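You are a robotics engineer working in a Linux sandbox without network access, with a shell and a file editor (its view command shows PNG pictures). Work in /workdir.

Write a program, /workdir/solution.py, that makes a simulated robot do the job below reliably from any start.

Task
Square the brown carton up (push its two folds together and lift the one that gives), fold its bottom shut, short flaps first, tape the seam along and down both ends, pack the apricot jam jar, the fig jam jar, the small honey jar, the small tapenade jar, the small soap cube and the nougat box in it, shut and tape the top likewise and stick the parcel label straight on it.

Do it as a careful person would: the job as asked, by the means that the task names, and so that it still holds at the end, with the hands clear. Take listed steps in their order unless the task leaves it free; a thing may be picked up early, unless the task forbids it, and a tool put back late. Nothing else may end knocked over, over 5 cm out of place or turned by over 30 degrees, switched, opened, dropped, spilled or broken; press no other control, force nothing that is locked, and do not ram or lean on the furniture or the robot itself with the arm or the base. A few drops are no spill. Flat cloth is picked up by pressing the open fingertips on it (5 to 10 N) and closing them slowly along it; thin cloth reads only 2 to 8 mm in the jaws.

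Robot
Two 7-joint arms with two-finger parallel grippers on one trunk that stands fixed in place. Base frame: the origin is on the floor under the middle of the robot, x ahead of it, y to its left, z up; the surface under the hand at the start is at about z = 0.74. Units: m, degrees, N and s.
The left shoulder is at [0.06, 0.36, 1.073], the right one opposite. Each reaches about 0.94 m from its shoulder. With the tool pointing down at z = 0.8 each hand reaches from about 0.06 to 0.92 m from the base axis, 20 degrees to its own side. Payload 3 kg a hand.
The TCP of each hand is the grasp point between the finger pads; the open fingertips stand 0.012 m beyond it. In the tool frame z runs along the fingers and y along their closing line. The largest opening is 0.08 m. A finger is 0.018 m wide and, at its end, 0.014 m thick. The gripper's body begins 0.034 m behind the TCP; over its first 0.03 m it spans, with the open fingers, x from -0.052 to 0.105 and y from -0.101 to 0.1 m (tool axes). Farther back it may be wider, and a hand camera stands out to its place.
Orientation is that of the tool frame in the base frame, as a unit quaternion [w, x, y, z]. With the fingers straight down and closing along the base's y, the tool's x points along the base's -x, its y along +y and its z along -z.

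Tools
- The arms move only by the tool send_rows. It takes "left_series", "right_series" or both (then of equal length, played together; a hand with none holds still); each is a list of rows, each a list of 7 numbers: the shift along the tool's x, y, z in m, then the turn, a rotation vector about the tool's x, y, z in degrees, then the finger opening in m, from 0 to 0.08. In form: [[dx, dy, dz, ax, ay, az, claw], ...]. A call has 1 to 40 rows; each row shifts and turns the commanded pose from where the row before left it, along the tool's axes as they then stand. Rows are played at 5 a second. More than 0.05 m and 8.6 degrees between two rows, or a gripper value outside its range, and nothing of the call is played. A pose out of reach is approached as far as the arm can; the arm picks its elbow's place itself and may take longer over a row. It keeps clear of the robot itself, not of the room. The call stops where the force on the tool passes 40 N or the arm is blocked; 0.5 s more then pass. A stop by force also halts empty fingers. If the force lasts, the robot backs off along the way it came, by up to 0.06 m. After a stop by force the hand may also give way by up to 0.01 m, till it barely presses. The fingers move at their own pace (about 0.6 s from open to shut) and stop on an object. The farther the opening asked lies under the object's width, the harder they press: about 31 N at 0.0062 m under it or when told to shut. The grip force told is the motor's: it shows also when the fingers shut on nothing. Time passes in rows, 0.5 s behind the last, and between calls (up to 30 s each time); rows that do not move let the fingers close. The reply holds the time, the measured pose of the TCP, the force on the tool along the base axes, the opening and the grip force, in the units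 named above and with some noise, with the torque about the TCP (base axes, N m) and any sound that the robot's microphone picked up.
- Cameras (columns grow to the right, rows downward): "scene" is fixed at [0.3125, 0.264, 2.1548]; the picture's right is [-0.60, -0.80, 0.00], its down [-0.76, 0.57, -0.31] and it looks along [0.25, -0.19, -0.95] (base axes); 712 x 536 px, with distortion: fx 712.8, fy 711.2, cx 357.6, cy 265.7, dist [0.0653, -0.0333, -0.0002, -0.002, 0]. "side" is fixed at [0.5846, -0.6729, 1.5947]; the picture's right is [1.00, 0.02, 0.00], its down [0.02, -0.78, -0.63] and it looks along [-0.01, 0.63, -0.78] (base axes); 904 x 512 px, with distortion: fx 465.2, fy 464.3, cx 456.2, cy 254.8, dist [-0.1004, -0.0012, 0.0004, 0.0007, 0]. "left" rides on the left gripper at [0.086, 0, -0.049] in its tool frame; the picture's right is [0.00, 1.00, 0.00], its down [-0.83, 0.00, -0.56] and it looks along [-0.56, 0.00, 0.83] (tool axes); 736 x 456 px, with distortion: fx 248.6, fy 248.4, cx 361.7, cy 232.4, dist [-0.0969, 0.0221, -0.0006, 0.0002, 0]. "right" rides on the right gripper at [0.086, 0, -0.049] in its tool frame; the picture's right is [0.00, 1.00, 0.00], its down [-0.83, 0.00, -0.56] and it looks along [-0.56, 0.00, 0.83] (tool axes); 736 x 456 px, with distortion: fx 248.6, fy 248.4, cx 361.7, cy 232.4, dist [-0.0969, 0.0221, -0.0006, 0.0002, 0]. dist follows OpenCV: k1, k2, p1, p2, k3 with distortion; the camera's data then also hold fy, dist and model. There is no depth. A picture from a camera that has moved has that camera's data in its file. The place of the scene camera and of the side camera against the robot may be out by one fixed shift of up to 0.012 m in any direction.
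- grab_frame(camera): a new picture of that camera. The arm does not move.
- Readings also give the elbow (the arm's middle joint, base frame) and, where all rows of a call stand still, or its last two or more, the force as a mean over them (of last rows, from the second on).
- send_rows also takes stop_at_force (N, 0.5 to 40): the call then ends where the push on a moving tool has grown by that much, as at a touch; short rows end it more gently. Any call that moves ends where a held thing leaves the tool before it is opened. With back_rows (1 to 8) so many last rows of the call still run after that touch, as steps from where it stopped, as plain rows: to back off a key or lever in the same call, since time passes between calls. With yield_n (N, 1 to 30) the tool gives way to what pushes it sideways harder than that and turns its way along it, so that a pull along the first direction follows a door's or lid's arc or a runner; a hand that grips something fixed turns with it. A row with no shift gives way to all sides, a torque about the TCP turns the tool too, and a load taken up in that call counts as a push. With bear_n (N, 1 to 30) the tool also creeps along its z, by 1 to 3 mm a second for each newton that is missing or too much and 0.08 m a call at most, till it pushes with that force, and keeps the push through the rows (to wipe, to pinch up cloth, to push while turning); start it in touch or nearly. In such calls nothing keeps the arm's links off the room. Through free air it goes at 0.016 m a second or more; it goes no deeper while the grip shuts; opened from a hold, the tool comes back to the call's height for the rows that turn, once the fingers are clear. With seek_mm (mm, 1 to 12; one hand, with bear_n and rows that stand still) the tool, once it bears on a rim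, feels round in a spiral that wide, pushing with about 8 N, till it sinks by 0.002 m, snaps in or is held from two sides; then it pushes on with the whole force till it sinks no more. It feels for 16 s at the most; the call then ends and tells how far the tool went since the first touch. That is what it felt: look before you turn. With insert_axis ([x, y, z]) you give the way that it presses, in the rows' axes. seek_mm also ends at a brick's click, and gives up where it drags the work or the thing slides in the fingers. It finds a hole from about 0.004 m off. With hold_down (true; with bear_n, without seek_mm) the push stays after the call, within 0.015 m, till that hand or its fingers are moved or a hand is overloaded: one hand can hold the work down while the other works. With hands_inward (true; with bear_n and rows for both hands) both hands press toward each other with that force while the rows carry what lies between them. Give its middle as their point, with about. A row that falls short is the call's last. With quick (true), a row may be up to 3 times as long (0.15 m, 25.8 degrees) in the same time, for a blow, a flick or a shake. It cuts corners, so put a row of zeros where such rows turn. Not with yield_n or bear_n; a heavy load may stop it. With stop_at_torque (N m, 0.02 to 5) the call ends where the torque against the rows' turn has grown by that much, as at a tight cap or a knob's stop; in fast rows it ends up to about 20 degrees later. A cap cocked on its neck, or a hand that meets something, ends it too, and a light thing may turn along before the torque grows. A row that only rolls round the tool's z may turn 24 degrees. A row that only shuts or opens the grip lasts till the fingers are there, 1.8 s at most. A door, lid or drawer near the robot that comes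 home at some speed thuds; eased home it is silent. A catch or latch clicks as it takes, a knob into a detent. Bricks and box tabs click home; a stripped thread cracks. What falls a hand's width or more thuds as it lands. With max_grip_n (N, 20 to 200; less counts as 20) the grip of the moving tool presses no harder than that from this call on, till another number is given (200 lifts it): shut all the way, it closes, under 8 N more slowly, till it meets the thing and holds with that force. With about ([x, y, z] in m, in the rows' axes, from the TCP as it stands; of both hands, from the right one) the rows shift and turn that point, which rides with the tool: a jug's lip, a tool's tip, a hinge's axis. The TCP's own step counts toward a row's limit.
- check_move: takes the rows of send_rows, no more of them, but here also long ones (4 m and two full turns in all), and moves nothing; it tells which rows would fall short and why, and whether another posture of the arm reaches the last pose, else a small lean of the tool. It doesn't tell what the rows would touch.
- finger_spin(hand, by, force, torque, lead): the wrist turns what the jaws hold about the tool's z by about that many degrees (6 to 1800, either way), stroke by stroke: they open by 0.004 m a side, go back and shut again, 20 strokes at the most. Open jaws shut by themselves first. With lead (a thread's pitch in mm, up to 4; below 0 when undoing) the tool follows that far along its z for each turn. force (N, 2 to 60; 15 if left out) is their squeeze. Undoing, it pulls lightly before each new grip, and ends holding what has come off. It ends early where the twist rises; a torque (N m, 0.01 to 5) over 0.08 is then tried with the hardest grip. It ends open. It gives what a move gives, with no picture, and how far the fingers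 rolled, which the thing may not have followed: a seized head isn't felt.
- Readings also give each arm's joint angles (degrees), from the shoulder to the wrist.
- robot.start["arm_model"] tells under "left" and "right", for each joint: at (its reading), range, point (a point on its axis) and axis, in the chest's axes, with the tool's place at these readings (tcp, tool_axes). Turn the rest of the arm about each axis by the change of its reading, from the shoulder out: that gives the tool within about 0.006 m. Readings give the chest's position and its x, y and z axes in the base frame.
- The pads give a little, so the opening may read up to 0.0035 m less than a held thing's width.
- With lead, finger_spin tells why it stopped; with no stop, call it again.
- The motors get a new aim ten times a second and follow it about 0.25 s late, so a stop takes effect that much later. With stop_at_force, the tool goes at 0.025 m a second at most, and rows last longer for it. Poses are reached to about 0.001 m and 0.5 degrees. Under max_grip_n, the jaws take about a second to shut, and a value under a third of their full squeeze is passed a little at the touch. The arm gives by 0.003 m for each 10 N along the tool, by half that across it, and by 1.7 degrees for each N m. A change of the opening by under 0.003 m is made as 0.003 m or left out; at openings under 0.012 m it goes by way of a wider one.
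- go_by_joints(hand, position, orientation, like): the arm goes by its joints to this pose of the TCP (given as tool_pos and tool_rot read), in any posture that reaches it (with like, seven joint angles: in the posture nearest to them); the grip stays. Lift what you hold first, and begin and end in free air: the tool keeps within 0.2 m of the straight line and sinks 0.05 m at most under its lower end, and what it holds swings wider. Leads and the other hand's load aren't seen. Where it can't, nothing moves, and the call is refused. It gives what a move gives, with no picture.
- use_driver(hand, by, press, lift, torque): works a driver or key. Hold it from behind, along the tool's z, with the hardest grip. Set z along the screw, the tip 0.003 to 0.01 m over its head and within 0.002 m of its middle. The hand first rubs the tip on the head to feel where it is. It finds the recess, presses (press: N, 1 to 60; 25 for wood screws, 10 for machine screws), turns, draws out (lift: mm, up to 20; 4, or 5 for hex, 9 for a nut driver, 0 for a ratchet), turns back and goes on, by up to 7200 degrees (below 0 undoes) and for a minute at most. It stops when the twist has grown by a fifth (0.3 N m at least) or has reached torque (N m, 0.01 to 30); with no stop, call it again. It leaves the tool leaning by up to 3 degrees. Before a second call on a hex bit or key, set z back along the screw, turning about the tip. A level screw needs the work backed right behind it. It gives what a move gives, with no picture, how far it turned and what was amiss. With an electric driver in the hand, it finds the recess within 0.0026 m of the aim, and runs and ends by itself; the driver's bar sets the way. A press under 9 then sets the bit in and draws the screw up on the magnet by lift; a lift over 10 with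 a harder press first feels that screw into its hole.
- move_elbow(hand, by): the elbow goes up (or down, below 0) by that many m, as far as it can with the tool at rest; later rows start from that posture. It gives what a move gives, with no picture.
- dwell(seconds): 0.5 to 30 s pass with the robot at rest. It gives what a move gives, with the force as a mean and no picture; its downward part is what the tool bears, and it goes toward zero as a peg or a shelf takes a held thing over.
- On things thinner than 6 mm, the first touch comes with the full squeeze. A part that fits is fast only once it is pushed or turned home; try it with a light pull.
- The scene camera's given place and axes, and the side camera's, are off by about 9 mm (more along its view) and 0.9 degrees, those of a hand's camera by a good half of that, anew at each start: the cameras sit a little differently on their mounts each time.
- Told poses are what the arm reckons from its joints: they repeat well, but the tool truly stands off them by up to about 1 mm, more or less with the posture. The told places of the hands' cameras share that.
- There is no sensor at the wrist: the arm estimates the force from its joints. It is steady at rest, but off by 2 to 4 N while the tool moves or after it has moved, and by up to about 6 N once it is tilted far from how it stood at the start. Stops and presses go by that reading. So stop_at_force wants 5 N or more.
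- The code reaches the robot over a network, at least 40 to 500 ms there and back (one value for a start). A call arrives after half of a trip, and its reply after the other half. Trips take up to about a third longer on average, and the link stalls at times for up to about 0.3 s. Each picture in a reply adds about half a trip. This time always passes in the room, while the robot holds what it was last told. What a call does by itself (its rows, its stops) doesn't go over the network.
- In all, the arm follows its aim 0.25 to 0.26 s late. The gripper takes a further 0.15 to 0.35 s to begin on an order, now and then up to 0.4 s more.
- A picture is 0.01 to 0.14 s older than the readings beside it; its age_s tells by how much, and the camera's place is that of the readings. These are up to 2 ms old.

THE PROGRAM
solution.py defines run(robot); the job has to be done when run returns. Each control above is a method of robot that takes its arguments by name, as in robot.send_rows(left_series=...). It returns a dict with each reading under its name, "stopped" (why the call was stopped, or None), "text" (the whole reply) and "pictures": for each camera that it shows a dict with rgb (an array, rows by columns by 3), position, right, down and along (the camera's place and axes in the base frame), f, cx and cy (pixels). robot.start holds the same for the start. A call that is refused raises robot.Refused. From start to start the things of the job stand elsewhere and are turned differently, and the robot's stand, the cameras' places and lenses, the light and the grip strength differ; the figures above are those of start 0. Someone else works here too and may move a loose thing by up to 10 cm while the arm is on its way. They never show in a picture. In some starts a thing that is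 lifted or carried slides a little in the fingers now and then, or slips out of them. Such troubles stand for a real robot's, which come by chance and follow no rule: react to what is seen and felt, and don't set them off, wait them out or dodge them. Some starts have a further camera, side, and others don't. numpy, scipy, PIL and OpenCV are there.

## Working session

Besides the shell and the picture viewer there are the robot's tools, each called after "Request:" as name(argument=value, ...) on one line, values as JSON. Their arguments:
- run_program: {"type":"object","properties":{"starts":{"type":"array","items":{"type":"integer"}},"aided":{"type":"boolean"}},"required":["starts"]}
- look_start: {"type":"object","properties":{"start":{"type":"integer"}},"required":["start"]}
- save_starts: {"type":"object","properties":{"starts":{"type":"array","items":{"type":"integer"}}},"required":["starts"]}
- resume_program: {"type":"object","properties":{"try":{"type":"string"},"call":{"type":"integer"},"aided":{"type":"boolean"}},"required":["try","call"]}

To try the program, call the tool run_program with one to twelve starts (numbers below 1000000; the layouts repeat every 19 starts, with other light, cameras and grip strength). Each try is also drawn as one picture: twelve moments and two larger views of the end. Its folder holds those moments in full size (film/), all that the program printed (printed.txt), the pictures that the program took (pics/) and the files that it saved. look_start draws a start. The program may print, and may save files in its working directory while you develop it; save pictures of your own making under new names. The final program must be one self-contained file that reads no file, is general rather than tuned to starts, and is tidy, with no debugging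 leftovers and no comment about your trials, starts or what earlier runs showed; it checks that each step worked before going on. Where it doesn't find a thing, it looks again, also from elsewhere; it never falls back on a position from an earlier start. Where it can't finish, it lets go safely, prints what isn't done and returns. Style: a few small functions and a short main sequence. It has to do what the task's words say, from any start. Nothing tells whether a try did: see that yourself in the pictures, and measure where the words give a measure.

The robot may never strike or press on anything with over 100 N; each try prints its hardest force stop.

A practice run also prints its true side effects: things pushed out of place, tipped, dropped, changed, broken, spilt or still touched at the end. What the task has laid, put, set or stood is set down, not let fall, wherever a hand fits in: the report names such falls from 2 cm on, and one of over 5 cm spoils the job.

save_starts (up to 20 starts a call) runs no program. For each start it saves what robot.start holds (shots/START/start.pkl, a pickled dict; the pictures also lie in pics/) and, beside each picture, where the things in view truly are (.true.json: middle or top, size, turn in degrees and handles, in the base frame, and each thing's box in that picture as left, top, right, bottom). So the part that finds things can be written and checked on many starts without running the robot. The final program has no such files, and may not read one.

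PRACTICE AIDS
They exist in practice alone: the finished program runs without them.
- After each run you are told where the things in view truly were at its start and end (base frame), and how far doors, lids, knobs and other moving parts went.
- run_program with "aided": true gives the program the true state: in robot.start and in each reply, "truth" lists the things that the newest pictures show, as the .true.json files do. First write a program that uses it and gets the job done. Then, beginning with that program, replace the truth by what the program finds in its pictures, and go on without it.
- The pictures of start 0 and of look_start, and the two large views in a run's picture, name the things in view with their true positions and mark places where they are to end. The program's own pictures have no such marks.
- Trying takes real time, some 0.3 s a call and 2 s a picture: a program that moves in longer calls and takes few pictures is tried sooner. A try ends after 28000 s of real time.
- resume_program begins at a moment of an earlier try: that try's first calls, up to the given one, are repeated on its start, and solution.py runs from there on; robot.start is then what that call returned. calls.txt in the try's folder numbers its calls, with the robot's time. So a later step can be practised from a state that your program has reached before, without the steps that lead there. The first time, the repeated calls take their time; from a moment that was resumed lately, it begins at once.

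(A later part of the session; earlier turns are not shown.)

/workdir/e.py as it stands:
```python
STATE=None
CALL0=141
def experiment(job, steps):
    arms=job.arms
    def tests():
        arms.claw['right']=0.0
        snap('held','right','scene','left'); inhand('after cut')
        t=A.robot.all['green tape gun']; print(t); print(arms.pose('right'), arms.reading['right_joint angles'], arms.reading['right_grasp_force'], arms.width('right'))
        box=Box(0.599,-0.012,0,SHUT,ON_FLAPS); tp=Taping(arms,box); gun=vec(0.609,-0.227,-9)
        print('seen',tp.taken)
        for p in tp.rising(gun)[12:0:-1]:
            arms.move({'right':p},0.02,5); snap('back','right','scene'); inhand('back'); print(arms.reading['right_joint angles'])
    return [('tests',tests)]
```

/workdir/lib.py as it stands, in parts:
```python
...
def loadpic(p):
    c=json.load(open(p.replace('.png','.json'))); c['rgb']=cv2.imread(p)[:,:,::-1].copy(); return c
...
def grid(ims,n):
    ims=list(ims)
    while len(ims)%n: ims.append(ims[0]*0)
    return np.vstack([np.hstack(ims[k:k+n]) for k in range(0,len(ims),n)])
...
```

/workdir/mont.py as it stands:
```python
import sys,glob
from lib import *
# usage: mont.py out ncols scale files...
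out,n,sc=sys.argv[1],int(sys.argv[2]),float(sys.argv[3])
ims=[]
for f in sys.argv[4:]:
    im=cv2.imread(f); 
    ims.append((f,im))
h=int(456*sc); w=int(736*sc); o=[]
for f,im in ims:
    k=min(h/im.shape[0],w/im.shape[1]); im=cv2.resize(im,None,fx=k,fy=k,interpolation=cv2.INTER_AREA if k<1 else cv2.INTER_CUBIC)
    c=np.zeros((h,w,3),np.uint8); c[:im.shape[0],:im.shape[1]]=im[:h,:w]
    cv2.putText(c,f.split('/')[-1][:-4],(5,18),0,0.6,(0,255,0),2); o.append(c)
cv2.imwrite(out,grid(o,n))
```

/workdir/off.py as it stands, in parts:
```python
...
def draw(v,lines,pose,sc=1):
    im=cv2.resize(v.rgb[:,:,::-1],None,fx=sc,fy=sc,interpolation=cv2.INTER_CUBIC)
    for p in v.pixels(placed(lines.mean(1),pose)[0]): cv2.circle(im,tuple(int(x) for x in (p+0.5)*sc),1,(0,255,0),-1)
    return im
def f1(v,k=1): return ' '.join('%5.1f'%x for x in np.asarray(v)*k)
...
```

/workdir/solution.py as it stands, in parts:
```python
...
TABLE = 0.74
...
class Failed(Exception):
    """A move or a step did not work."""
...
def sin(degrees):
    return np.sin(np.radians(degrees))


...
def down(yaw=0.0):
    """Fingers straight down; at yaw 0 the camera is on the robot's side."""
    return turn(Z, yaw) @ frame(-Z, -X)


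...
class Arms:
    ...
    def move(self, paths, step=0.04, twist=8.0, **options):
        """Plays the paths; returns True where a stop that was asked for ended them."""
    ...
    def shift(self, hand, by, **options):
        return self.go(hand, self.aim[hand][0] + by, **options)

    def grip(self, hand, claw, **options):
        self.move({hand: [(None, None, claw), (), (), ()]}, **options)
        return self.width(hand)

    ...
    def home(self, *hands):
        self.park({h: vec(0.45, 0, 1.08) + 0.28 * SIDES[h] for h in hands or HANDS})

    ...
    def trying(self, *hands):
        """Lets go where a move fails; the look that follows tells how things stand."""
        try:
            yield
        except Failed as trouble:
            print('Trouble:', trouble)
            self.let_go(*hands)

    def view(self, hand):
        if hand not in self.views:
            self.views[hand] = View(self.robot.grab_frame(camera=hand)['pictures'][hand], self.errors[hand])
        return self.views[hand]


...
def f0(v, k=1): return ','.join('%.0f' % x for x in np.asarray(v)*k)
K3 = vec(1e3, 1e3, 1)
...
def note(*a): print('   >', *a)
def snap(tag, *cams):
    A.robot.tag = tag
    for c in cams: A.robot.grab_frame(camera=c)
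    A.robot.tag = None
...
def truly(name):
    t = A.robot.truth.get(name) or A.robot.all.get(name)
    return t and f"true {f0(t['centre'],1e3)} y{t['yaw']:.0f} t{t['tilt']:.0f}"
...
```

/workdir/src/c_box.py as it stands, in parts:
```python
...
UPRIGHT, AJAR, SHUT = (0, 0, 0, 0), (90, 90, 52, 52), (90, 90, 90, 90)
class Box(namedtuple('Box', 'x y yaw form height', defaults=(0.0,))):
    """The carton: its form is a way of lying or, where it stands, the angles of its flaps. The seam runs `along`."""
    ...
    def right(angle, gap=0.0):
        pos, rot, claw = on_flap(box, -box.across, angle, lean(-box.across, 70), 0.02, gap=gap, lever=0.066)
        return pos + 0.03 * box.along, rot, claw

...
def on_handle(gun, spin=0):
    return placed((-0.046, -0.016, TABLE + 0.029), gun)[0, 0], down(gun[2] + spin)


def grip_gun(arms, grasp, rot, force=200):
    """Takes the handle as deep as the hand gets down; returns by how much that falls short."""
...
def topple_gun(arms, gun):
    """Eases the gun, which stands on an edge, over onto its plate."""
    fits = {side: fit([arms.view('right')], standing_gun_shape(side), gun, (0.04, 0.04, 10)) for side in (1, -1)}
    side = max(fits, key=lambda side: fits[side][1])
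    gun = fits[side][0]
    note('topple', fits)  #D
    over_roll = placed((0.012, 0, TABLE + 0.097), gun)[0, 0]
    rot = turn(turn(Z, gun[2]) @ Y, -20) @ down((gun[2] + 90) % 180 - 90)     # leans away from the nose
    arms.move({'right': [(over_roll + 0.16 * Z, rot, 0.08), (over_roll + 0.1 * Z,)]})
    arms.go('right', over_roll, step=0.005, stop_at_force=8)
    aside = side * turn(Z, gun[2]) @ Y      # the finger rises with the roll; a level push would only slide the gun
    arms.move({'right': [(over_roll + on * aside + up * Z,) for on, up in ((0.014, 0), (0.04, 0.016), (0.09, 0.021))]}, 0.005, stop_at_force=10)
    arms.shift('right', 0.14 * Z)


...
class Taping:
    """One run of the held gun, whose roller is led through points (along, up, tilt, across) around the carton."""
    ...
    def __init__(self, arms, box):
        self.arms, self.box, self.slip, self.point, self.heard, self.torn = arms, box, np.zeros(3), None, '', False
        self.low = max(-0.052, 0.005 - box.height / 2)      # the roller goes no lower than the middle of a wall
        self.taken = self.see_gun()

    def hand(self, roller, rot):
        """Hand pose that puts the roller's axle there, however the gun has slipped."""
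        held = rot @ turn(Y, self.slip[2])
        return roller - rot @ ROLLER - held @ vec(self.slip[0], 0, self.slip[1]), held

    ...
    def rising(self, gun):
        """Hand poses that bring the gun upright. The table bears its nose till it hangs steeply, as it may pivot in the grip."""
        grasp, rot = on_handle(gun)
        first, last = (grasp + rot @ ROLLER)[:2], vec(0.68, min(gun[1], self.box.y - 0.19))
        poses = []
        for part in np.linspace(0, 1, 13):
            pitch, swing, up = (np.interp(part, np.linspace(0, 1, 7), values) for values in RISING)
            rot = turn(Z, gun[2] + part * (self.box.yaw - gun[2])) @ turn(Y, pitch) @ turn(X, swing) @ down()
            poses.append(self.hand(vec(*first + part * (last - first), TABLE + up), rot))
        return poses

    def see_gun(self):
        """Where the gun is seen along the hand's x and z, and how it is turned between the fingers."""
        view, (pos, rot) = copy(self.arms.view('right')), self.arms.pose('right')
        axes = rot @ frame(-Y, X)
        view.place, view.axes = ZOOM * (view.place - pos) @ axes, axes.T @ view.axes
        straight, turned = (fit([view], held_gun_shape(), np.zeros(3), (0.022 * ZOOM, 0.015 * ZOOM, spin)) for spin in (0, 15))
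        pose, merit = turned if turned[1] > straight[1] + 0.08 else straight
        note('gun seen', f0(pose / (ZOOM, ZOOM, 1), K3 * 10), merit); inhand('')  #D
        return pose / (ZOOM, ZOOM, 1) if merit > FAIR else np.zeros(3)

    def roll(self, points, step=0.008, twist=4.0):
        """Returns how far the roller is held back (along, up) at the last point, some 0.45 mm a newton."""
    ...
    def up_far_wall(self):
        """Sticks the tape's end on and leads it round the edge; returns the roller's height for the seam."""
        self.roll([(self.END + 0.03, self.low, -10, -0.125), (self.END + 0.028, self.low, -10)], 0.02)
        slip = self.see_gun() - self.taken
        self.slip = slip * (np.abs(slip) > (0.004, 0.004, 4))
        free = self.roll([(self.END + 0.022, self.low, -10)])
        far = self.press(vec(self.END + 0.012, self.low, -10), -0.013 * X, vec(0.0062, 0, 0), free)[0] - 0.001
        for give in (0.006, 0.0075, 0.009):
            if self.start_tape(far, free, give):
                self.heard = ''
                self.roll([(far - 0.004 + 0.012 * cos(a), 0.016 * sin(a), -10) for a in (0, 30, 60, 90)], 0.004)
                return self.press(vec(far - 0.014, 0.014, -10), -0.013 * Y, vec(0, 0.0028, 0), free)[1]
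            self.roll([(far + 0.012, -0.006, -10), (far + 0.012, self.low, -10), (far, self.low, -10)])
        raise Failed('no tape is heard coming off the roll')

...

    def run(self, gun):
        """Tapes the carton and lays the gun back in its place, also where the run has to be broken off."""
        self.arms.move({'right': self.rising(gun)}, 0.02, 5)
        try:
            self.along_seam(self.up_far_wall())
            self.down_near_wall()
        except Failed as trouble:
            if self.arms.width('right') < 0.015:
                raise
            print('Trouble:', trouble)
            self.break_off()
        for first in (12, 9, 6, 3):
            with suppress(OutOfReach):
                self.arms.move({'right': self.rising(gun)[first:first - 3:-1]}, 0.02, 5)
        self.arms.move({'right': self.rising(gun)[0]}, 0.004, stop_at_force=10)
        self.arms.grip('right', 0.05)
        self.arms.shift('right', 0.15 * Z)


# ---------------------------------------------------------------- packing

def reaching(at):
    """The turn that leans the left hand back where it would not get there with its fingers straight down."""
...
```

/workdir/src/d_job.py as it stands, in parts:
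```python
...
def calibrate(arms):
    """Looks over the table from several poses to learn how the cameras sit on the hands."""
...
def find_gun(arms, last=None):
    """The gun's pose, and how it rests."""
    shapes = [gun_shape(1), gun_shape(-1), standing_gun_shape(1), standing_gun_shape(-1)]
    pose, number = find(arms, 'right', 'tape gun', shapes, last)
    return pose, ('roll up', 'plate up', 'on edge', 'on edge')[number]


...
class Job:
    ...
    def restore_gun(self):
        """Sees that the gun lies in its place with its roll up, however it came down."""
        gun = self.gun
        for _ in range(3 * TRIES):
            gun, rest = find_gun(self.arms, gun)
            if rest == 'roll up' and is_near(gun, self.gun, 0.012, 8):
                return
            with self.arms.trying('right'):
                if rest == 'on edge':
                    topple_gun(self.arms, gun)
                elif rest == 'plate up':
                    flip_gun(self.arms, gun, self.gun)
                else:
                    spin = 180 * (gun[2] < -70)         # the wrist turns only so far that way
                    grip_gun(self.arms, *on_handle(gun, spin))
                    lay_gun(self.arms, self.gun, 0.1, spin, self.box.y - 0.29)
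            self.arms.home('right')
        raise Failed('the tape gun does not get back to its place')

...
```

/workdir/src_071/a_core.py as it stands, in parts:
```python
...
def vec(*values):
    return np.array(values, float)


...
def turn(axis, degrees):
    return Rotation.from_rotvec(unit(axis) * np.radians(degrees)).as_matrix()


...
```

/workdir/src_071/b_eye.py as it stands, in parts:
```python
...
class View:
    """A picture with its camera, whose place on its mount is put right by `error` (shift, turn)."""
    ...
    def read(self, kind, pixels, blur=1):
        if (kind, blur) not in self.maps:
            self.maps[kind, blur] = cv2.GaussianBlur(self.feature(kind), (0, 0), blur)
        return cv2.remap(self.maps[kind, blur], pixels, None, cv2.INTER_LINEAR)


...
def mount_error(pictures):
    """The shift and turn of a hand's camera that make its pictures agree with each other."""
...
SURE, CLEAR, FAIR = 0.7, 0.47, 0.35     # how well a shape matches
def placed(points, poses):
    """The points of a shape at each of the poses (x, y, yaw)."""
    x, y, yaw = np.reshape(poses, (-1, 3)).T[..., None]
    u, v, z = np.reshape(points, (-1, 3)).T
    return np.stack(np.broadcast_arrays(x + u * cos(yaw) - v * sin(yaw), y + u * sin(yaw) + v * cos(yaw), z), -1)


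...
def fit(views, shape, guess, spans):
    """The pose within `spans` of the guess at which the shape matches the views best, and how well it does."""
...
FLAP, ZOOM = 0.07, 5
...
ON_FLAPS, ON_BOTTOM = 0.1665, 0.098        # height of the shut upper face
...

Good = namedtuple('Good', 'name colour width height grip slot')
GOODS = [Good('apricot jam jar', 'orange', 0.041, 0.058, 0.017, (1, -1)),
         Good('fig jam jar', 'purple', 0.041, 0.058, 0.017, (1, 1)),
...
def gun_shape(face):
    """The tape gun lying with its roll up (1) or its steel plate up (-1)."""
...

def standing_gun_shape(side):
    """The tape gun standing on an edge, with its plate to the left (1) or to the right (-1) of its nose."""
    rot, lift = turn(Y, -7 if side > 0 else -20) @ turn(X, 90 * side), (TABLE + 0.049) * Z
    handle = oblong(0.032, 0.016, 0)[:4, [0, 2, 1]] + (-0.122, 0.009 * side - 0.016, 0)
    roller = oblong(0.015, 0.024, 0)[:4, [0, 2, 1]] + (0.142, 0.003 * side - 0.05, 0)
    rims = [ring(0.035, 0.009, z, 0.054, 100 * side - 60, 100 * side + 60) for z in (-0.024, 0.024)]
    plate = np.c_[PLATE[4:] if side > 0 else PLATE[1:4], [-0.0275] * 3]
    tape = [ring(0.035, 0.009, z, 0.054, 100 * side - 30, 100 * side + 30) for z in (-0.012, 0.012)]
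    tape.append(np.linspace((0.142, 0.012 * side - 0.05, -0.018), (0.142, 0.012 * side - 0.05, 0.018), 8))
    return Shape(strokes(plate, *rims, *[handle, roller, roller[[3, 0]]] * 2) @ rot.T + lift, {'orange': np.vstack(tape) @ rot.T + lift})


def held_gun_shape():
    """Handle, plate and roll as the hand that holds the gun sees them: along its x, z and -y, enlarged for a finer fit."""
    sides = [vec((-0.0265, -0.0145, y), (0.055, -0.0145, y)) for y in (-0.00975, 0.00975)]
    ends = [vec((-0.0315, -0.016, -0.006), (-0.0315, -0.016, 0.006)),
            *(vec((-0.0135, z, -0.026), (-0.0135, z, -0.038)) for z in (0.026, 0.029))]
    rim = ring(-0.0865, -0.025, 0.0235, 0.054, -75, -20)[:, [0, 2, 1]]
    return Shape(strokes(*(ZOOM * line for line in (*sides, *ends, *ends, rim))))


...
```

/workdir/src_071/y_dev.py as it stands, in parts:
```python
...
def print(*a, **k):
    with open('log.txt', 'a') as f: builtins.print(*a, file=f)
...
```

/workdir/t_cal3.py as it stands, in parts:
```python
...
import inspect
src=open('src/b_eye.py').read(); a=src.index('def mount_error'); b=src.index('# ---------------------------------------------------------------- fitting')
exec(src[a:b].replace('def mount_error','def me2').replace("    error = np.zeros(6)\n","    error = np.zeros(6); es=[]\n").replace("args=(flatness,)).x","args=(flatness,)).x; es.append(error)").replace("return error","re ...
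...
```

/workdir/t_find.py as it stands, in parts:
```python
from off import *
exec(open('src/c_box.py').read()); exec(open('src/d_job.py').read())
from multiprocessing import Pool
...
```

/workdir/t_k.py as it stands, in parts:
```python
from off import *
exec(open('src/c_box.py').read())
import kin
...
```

```bash
cd /workdir && cut -c1-330 runs/074_start219/log.txt | head -60; ls runs/074_start219/pics | grep png | tr '\n' ' '
```

```text
   > after cut true slip -69,-3,-1 grip 26.7
{'name': 'green tape gun', 'centre': [0.683, -0.239, 0.875], 'size': [0.307, 0.125, 0.058], 'yaw': -173.0, 'tilt': 90, 'foot_top_z': [0.71, 1.039], 'handles': [[0.691, -0.238, 0.969]]}
(array([ 0.6983, -0.233 ,  0.9951]), array([[-0.1002,  0.988 , -0.1172],
       [ 0.0021,  0.118 ,  0.993 ],
       [ 0.995 ,  0.0992, -0.0139]])) [-25.3, 42.6, 22.3, 93.0, 68.3, 90.6, 42.7] 26.7 0.0302
   > gun seen -147,4,-156 0.28654957
   >  true slip -69,-3,-1 grip 26.7
seen [0. 0. 0.]
#146 tests |r 746,-228,986 e -0,-1,-3 F 1,0,-0 w 26.4 | th 89 BB:90 FB:90 LB:90 in 599,-12,900 y178
   > back true slip -71,-3,-0 grip 26.8
[-22.8, 47.2, 21.7, 86.8, 72.8, 85.1, 58.0]
#149 tests |r 722,-231,992 e -0,-0,-1 F 1,-0,10 w 28.3 | th 89 BB:90 FB:90 LB:90 in 599,-12,900 y178
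   > back true slip -70,-3,-0 grip 27.2
[-24.1, 45.3, 22.1, 89.2, 70.0, 88.7, 49.7]
#152 tests |r 697,-234,992 e -0,-0,1 F 2,1,15 w 31.9 | th 89 BB:90 FB:90 LB:90 in 599,-12,900 y178
   > back true slip -66,-2,-2 grip 27.5
[-25.1, 43.4, 22.2, 91.9, 66.7, 91.3, 40.2]
#155 tests |r 678,-231,980 e 0,0,1 F 1,1,16 w 37.2 | th 89 BB:90 LB:90 in 599,-12,900 y178
   > back true slip -60,2,-4 grip 27.1
[-22.9, 46.2, 21.2, 85.9, 56.5, 97.9, 37.0]
#158 tests |r 657,-228,965 e -0,1,1 F 1,1,19 w 43.0 | th 89 BB:90 LB:90 RB:90 in 599,-12,900 y178
   > back true slip -55,1,-4 grip 26.8
[-19.6, 46.8, 19.7, 82.2, 45.9, 101.3, 32.7]
#161 tests |r 638,-220,952 e -0,7,4 F 0,13,29 w 47.5 | th 89 BB:90 LB:90 RB:90 in 599,-12,900 y178
   > back true slip -52,1,-5 grip 26.8
[-16.0, 46.4, 18.9, 80.8, 37.0, 102.8, 27.7]
#164 tests |r 628,-216,945 e 9,10,18 F -0,-0,6 w 44.6 | th 89 BB:90 LB:90 RB:90 in 599,-12,900 y178 STOP stopped in row 3 (right hand): the force on the tool passed its limit at 44 N (the reading
FAILED stopped in row 3 (right hand): the force on the tool passed its limit at 44 N (the readings are from after the stop); the commanded pose is now the measured one
#168 let_go |l 558,211,1106 e -0,1,-0 F 0,-1,0 | th 89 BB:90 LB:90 RB:90 in 599,-12,900 y178
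#169 toward |l 558,212,1237 e -1,1,0 F 3,-2,1 | th 89 BB:90 LB:90 RB:90 in 599,-12,900 y178
#170 toward |r 628,-215,945 e -0,1,185 F -1,-1,3 w 42.0 | th 89 BB:90 LB:90 RB:90 in 599,-12,900 y178 STOP stopped in row 1 (right hand): the force on the tool changed by as much as was asked; the 
#171 let_go |r 628,-215,946 e 0,0,0 F 1,-1,1 | th 89 BB:90 LB:90 RB:90 in 599,-12,900 y178
#172 toward |r 652,-243,1051 e -2,-3,-2 F 2,1,0 | th 89 BB:90 FB:90 LB:90 RB:90 in 599,-12,900 y178
Stopped, as stopped in row 3 (right hand): the force on the tool passed its limit at 44 N (the readings are from after the stop); the commanded pose is now the measured one. Not done: tests
173_right.png 174_scene.png 175_left.png 176_right.png 178_right.png 179_scene.png 181_right.png 182_scene.png 184_right.png 185_scene.png 187_right.png 188_scene.png 190_right.png 191_scene.png 193_right.png 194_scene.png 196_scene.png 197_left.png 198_right.png 
```

```bash
cd /workdir && python mont.py m.png 3 0.7 runs/074_start219/pics/{173_right,174_scene,175_left,187_right,188_scene,194_scene}.png
```

```text
(no output)
```

View /workdir/m.png

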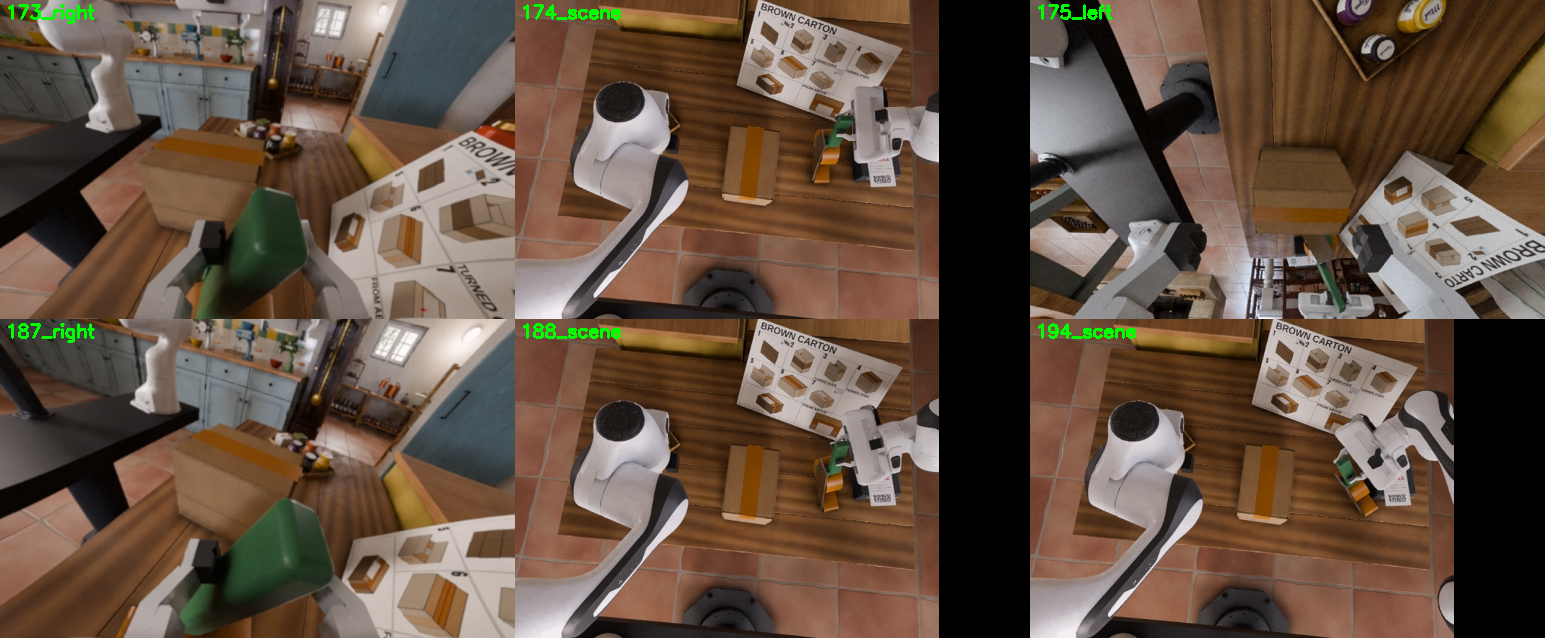

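```bash
cd /workdir && grep -h -A1 'gun seen' runs/06[78]_start*/log.txt | grep 'gun seen' | awk '{print $5}' | sort -n | awk '{a[NR]=$1} END{print NR, a[1],a[2],a[3],a[4],a[int(NR/10)],a[int(NR/2)],a[NR]}'; grep -h -A1 'gun seen' runs/06[4-8]_start*/log.txt | grep -v '^--' | paste - - | awk '{split($9,t,","); if (t[1]<-6||t[1]>6||t[3]>5||t[3]<-5) print $4,$5,$9,$11}' | head -30
cat > t_nose.py <<'EOF'
from off import *
import glob
fs=sorted(glob.glob('runs/073_start219/pics/*right.png'),key=lambda f:int(f.split('/')[-1].split('_')[0]))
err=mount_error([loadpic(f) for f in fs[1:8]])
src=open('src/b_eye.py').read(); a=src.index('def standing_gun_shape'); b=src.index('def held_gun_shape')
exec(src[a:b].replace('standing_gun_shape(side)','sg(side, pitch, up)').replace('turn(Y, -7 if side > 0 else -20)','turn(Y, pitch)').replace('0.049','up'))
ims=[]
for n in (182,187,215,249,431,441):
    v=View(loadpic(f'runs/073_start219/pics/{n}_right.png'),err); best=[]
    for side in (1,-1):
        for pitch,up in ((-20,.049),(-7,.049),(10,.06),(20,.065),(28,.07),(36,.075),(44,.08),(28,.085),(36,.09),(20,.08)):
            S=sg(side,pitch,up); p,m=fit([v],S,vec(0.59,-0.28,-115),(0.06,0.06,25)); best.append((round(float(m),2),side,pitch,up,f1(p,K),S,p))
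    best.sort(key=lambda t:-t[0]); print(n,[b[:5] for b in best[:3]]); ims.append(draw(v,best[0][5].lines,best[0][6])[:300,100:600])
cv2.imwrite('m.png',grid(ims,3))
EOF
time python t_nose.py
```

```text
146 0.5122304 0.5769875 0.57714045 0.5987379 0.66989756 0.77130526 0.88769007
96,-23,7 0.7848358 7,-1,-0 21.2
105,-10,28 0.65604335 7,-0,-0 31.2
41,-15,-20 0.83591425 7,-0,-0 34.9
91,-29,13 0.57714045 7,-1,-0 24.7
77,-14,-2 0.80528456 7,-0,0 28.0
72,-5,-3 0.7509567 7,0,-0 28.2
64,10,4 0.7585103 7,-0,1 43.7
61,-5,-13 0.8518388 7,-1,-0 41.0
89,-4,0 0.84841704 7,0,-0 38.3
67,8,0 0.7838604 7,0,0 38.1
182 [(0.56, -1, 44, 0.08, '597.7 -283.5 -100.5'), (0.45, -1, 36, 0.075, '615.2 -276.5 -109.5'), (0.41, 1, 10, 0.06, '584.0 -312.0 -94.0')]
187 [(0.53, -1, 44, 0.08, '604.2 -276.8 -103.8'), (0.51, -1, 36, 0.075, '611.2 -274.9 -108.7'), (0.47, -1, 36, 0.09, '609.6 -266.5 -109.0')]
215 [(0.66, -1, 44, 0.08, '590.9 -291.0 -97.5'), (0.62, -1, 36, 0.075, '603.2 -281.5 -104.7'), (0.54, -1, 36, 0.09, '598.9 -276.4 -106.0')]
249 [(0.71, -1, 44, 0.08, '599.3 -291.0 -102.1'), (0.62, -1, 36, 0.075, '600.8 -280.7 -103.9'), (0.56, -1, 28, 0.07, '613.1 -276.2 -111.8')]
431 [(0.62, -1, -20, 0.049, '595.8 -293.3 -120.4'), (0.51, -1, -7, 0.049, '601.6 -280.4 -114.1'), (0.5, -1, 10, 0.06, '594.8 -278.7 -104.2')]
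441 [(0.62, -1, -20, 0.049, '596.3 -294.4 -120.7'), (0.51, -1, -7, 0.049, '601.6 -281.8 -113.9'), (0.49, -1, 10, 0.06, '595.9 -280.5 -106.0')]
real	0m13.888s
user	0m13.603s
sys	0m1.594s
```

View /workdir/m.png

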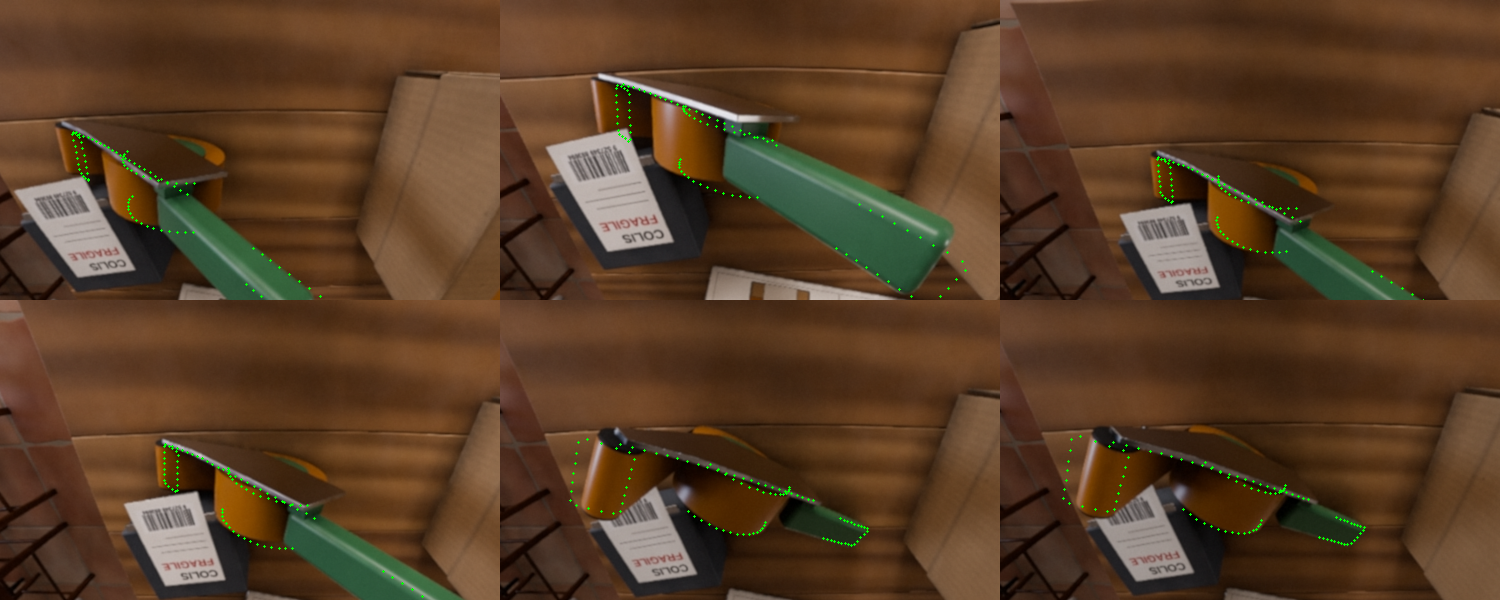

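```bash
cd /workdir && rm -rf src_073 && cp -r src src_073 && cp runs/073_start131/solution.py solution_073.py && cat > /tmp/p.py <<'EOF'
def rep(s,old,new):
    assert s.count(old)==1,old
    return s.replace(old,new)
s=open('src/b_eye.py').read()
s=rep(s,'''def standing_gun_shape(side):
    """The tape gun standing on an edge, with its plate to the left (1) or to the right (-1) of its nose."""
    rot, lift = turn(Y, -7 if side > 0 else -20) @ turn(X, 90 * side), (TABLE + 0.049) * Z
''','''def standing_gun_shape(side, pitch, height):
    """The tape gun standing on an edge, with its plate to the left (1) or to the right (-1) of its nose."""
    rot, lift = turn(Y, pitch) @ turn(X, 90 * side), (TABLE + height) * Z
''')
s=rep(s,'''
Good = namedtuple(''','''STANCES = ((1, -7, 0.049), (-1, -20, 0.049), (-1, 47, 0.084))       # how the tape gun can stand on an edge

Good = namedtuple(''')
open('src/b_eye.py','w').write(s)

s=open('src/c_box.py').read()
s=rep(s,'''    fits = {side: fit([arms.view('right')], standing_gun_shape(side), gun, (0.04, 0.04, 10)) for side in (1, -1)}
    side = max(fits, key=lambda side: fits[side][1])
    gun = fits[side][0]
''','''    fits = [(*fit([arms.view('right')], standing_gun_shape(*stance), gun, (0.04, 0.04, 10)), *stance) for stance in STANCES]
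    gun, _, side, pitch, _ = max(fits, key=lambda found: found[1])
''')
s=rep(s,'''    over_roll = placed((0.012, 0, TABLE + 0.097), gun)[0, 0]
    rot = turn(turn(Z, gun[2]) @ Y, -20) @ down((gun[2] + 90) % 180 - 90)     # leans away from the nose
''','''    along, tilt = (0.012, -20) if pitch < 0 else (0.032, 30)        # the hand leans away from the end that is raised
    over_roll = placed((along, 0, TABLE + 0.097), gun)[0, 0]
    rot = turn(turn(Z, gun[2]) @ Y, tilt) @ down((gun[2] + 90) % 180 - 90)
''')
s=rep(s,'''        self.taken = self.see_gun()
''','''        self.taken = self.see_gun()[0]
''')
s=rep(s,'''        """Where the gun is seen along the hand's x and z, and how it is turned between the fingers."""''',
'''        """Where the gun is seen along the hand's x and z and how it is turned between the fingers; and how well it is seen."""''')
s=rep(s,'''        return pose / (ZOOM, ZOOM, 1) if merit > FAIR else np.zeros(3)
''','''        return (merit > FAIR) * pose / (ZOOM, ZOOM, 1), merit
''')
s=rep(s,'''        slip = self.see_gun() - self.taken
        self.slip = slip * (np.abs(slip) > (0.004, 0.004, 4))
''','''        seen, merit = self.see_gun()
        if merit < CLEAR:
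            raise Failed('the tape gun has slid in the fingers')
        self.slip = (seen - self.taken) * (np.abs(seen - self.taken) > (0.004, 0.004, 4))
''')
s=rep(s,'''    def run(self, gun):
''','''    def lay_back(self, gun):
        """Lays the gun down as it came up. It may have slid in the fingers, so its nose first feels for the table."""
        arms, poses, level = self.arms, self.rising(gun), max(0.075, self.box.height + self.low + 0.01)
        with suppress(OutOfReach):
            arms.move({'right': [(poses[k][0] + (level - up) * Z, poses[k][1]) for k, up in ((10, 0.06), (7, 0.032))]}, 0.02, 5)
        with suppress(OutOfReach):
            if arms.move({'right': poses[7]}, 0.005, stop_at_force=8):
                self.slip[0] -= (arms.aim['right'][0][2] - poses[7][0][2] + 0.006) / sin(62)
                note('felt slip', f0(self.slip, K3))  #D
        for first in (7, 4):
            with suppress(OutOfReach):
                arms.move({'right': self.rising(gun)[first:first - 4:-1]}, 0.02, 5)
        arms.move({'right': self.rising(gun)[0]}, 0.004, stop_at_force=10)
        arms.grip('right', 0.05)
        arms.shift('right', 0.15 * Z)

    def run(self, gun):
''')
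a=s.index("        for first in (12, 9, 6, 3):"); b=s.index("\n\n# ---------------------------------------------------------------- packing")
s=s[:a]+"        self.lay_back(gun)\n"+s[b:]
open('src/c_box.py','w').write(s)

s=open('src/d_job.py').read()
s=rep(s,'''    shapes = [gun_shape(1), gun_shape(-1), standing_gun_shape(1), standing_gun_shape(-1)]
''','''    shapes = [gun_shape(1), gun_shape(-1), *(standing_gun_shape(*stance) for stance in STANCES)]
''')
s=rep(s,"('roll up', 'plate up', 'on edge', 'on edge')[number]","('roll up', 'plate up', 'on edge')[min(number, 2)]")
open('src/d_job.py','w').write(s)
EOF
python /tmp/p.py && cat > e_slide.py <<'EOF'
STATE=None
CALL0=0
def experiment(job, steps):
    arms=job.arms
    def tests():
        calibrate(arms); job.gun=find_gun(arms)[0]; arms.home('left')
        rng=np.random.default_rng(int(job.gun[0]*1e5)); line=float(np.clip(job.gun[1]+0.26,-0.08,0.045))
        for off,h in ((rng.uniform(0.018,0.04),ON_BOTTOM),(rng.uniform(0.04,0.085),ON_FLAPS),(0,ON_FLAPS)):
            job.box=Box(0.585,line,0,SHUT,h); job.gun=gun=find_gun(arms,job.gun)[0]
            print('CASE off %.0f'%(off*1e3),h,truly('green tape gun'))
            with arms.trying('right'):
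                g,rot=on_handle(gun); grip_gun(arms,g+off*rot[:,0],rot); tp=Taping(arms,job.box); tp.slip[0]=-off
                arms.move({'right':tp.rising(gun)},0.02,5)
                tp.roll([(tp.END+0.03,tp.low,-10,-0.125),(tp.END+0.028,tp.low,-10)],0.02); tp.see_gun()
                if off:
                    tp.slip[0]=0; tp.roll([(-tp.END-0.05,tp.low+0.01,30,-0.13)],0.02)
                    tp.lay_back(gun)
                else:
                    R=turn(Z,rng.uniform(0,50))@turn(Y,132)@turn(X,90)@down(); p=vec(0.55,gun[1]-0.01,TABLE+0.016)
                    arms.move({'right':tp.hand(p+0.03*Z,R)},0.02,5); arms.move({'right':tp.hand(p,R)},0.003,stop_at_force=6)
                    arms.grip('right',0.06); arms.shift('right',-0.08*R[:,2],step=0.01); arms.shift('right',0.1*Z)
            snap('laid','right','scene'); print('LAID',truly('green tape gun'))
            arms.home('right')
            try: job.restore_gun()
            except Failed as t: print('NOT RESTORED',t); return
            print('RESTORED',truly('green tape gun'))
    return [('tests',tests)]
EOF
sed -i 's/for _ in range(3 \* TRIES):/for _ in range(3 * TRIES):/' src/d_job.py; cp e_slide.py e.py; ./B
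```

```text
UNDEFINED hand in top
UNDEFINED side in top
UNDEFINED form in top
UNDEFINED angle in top
```

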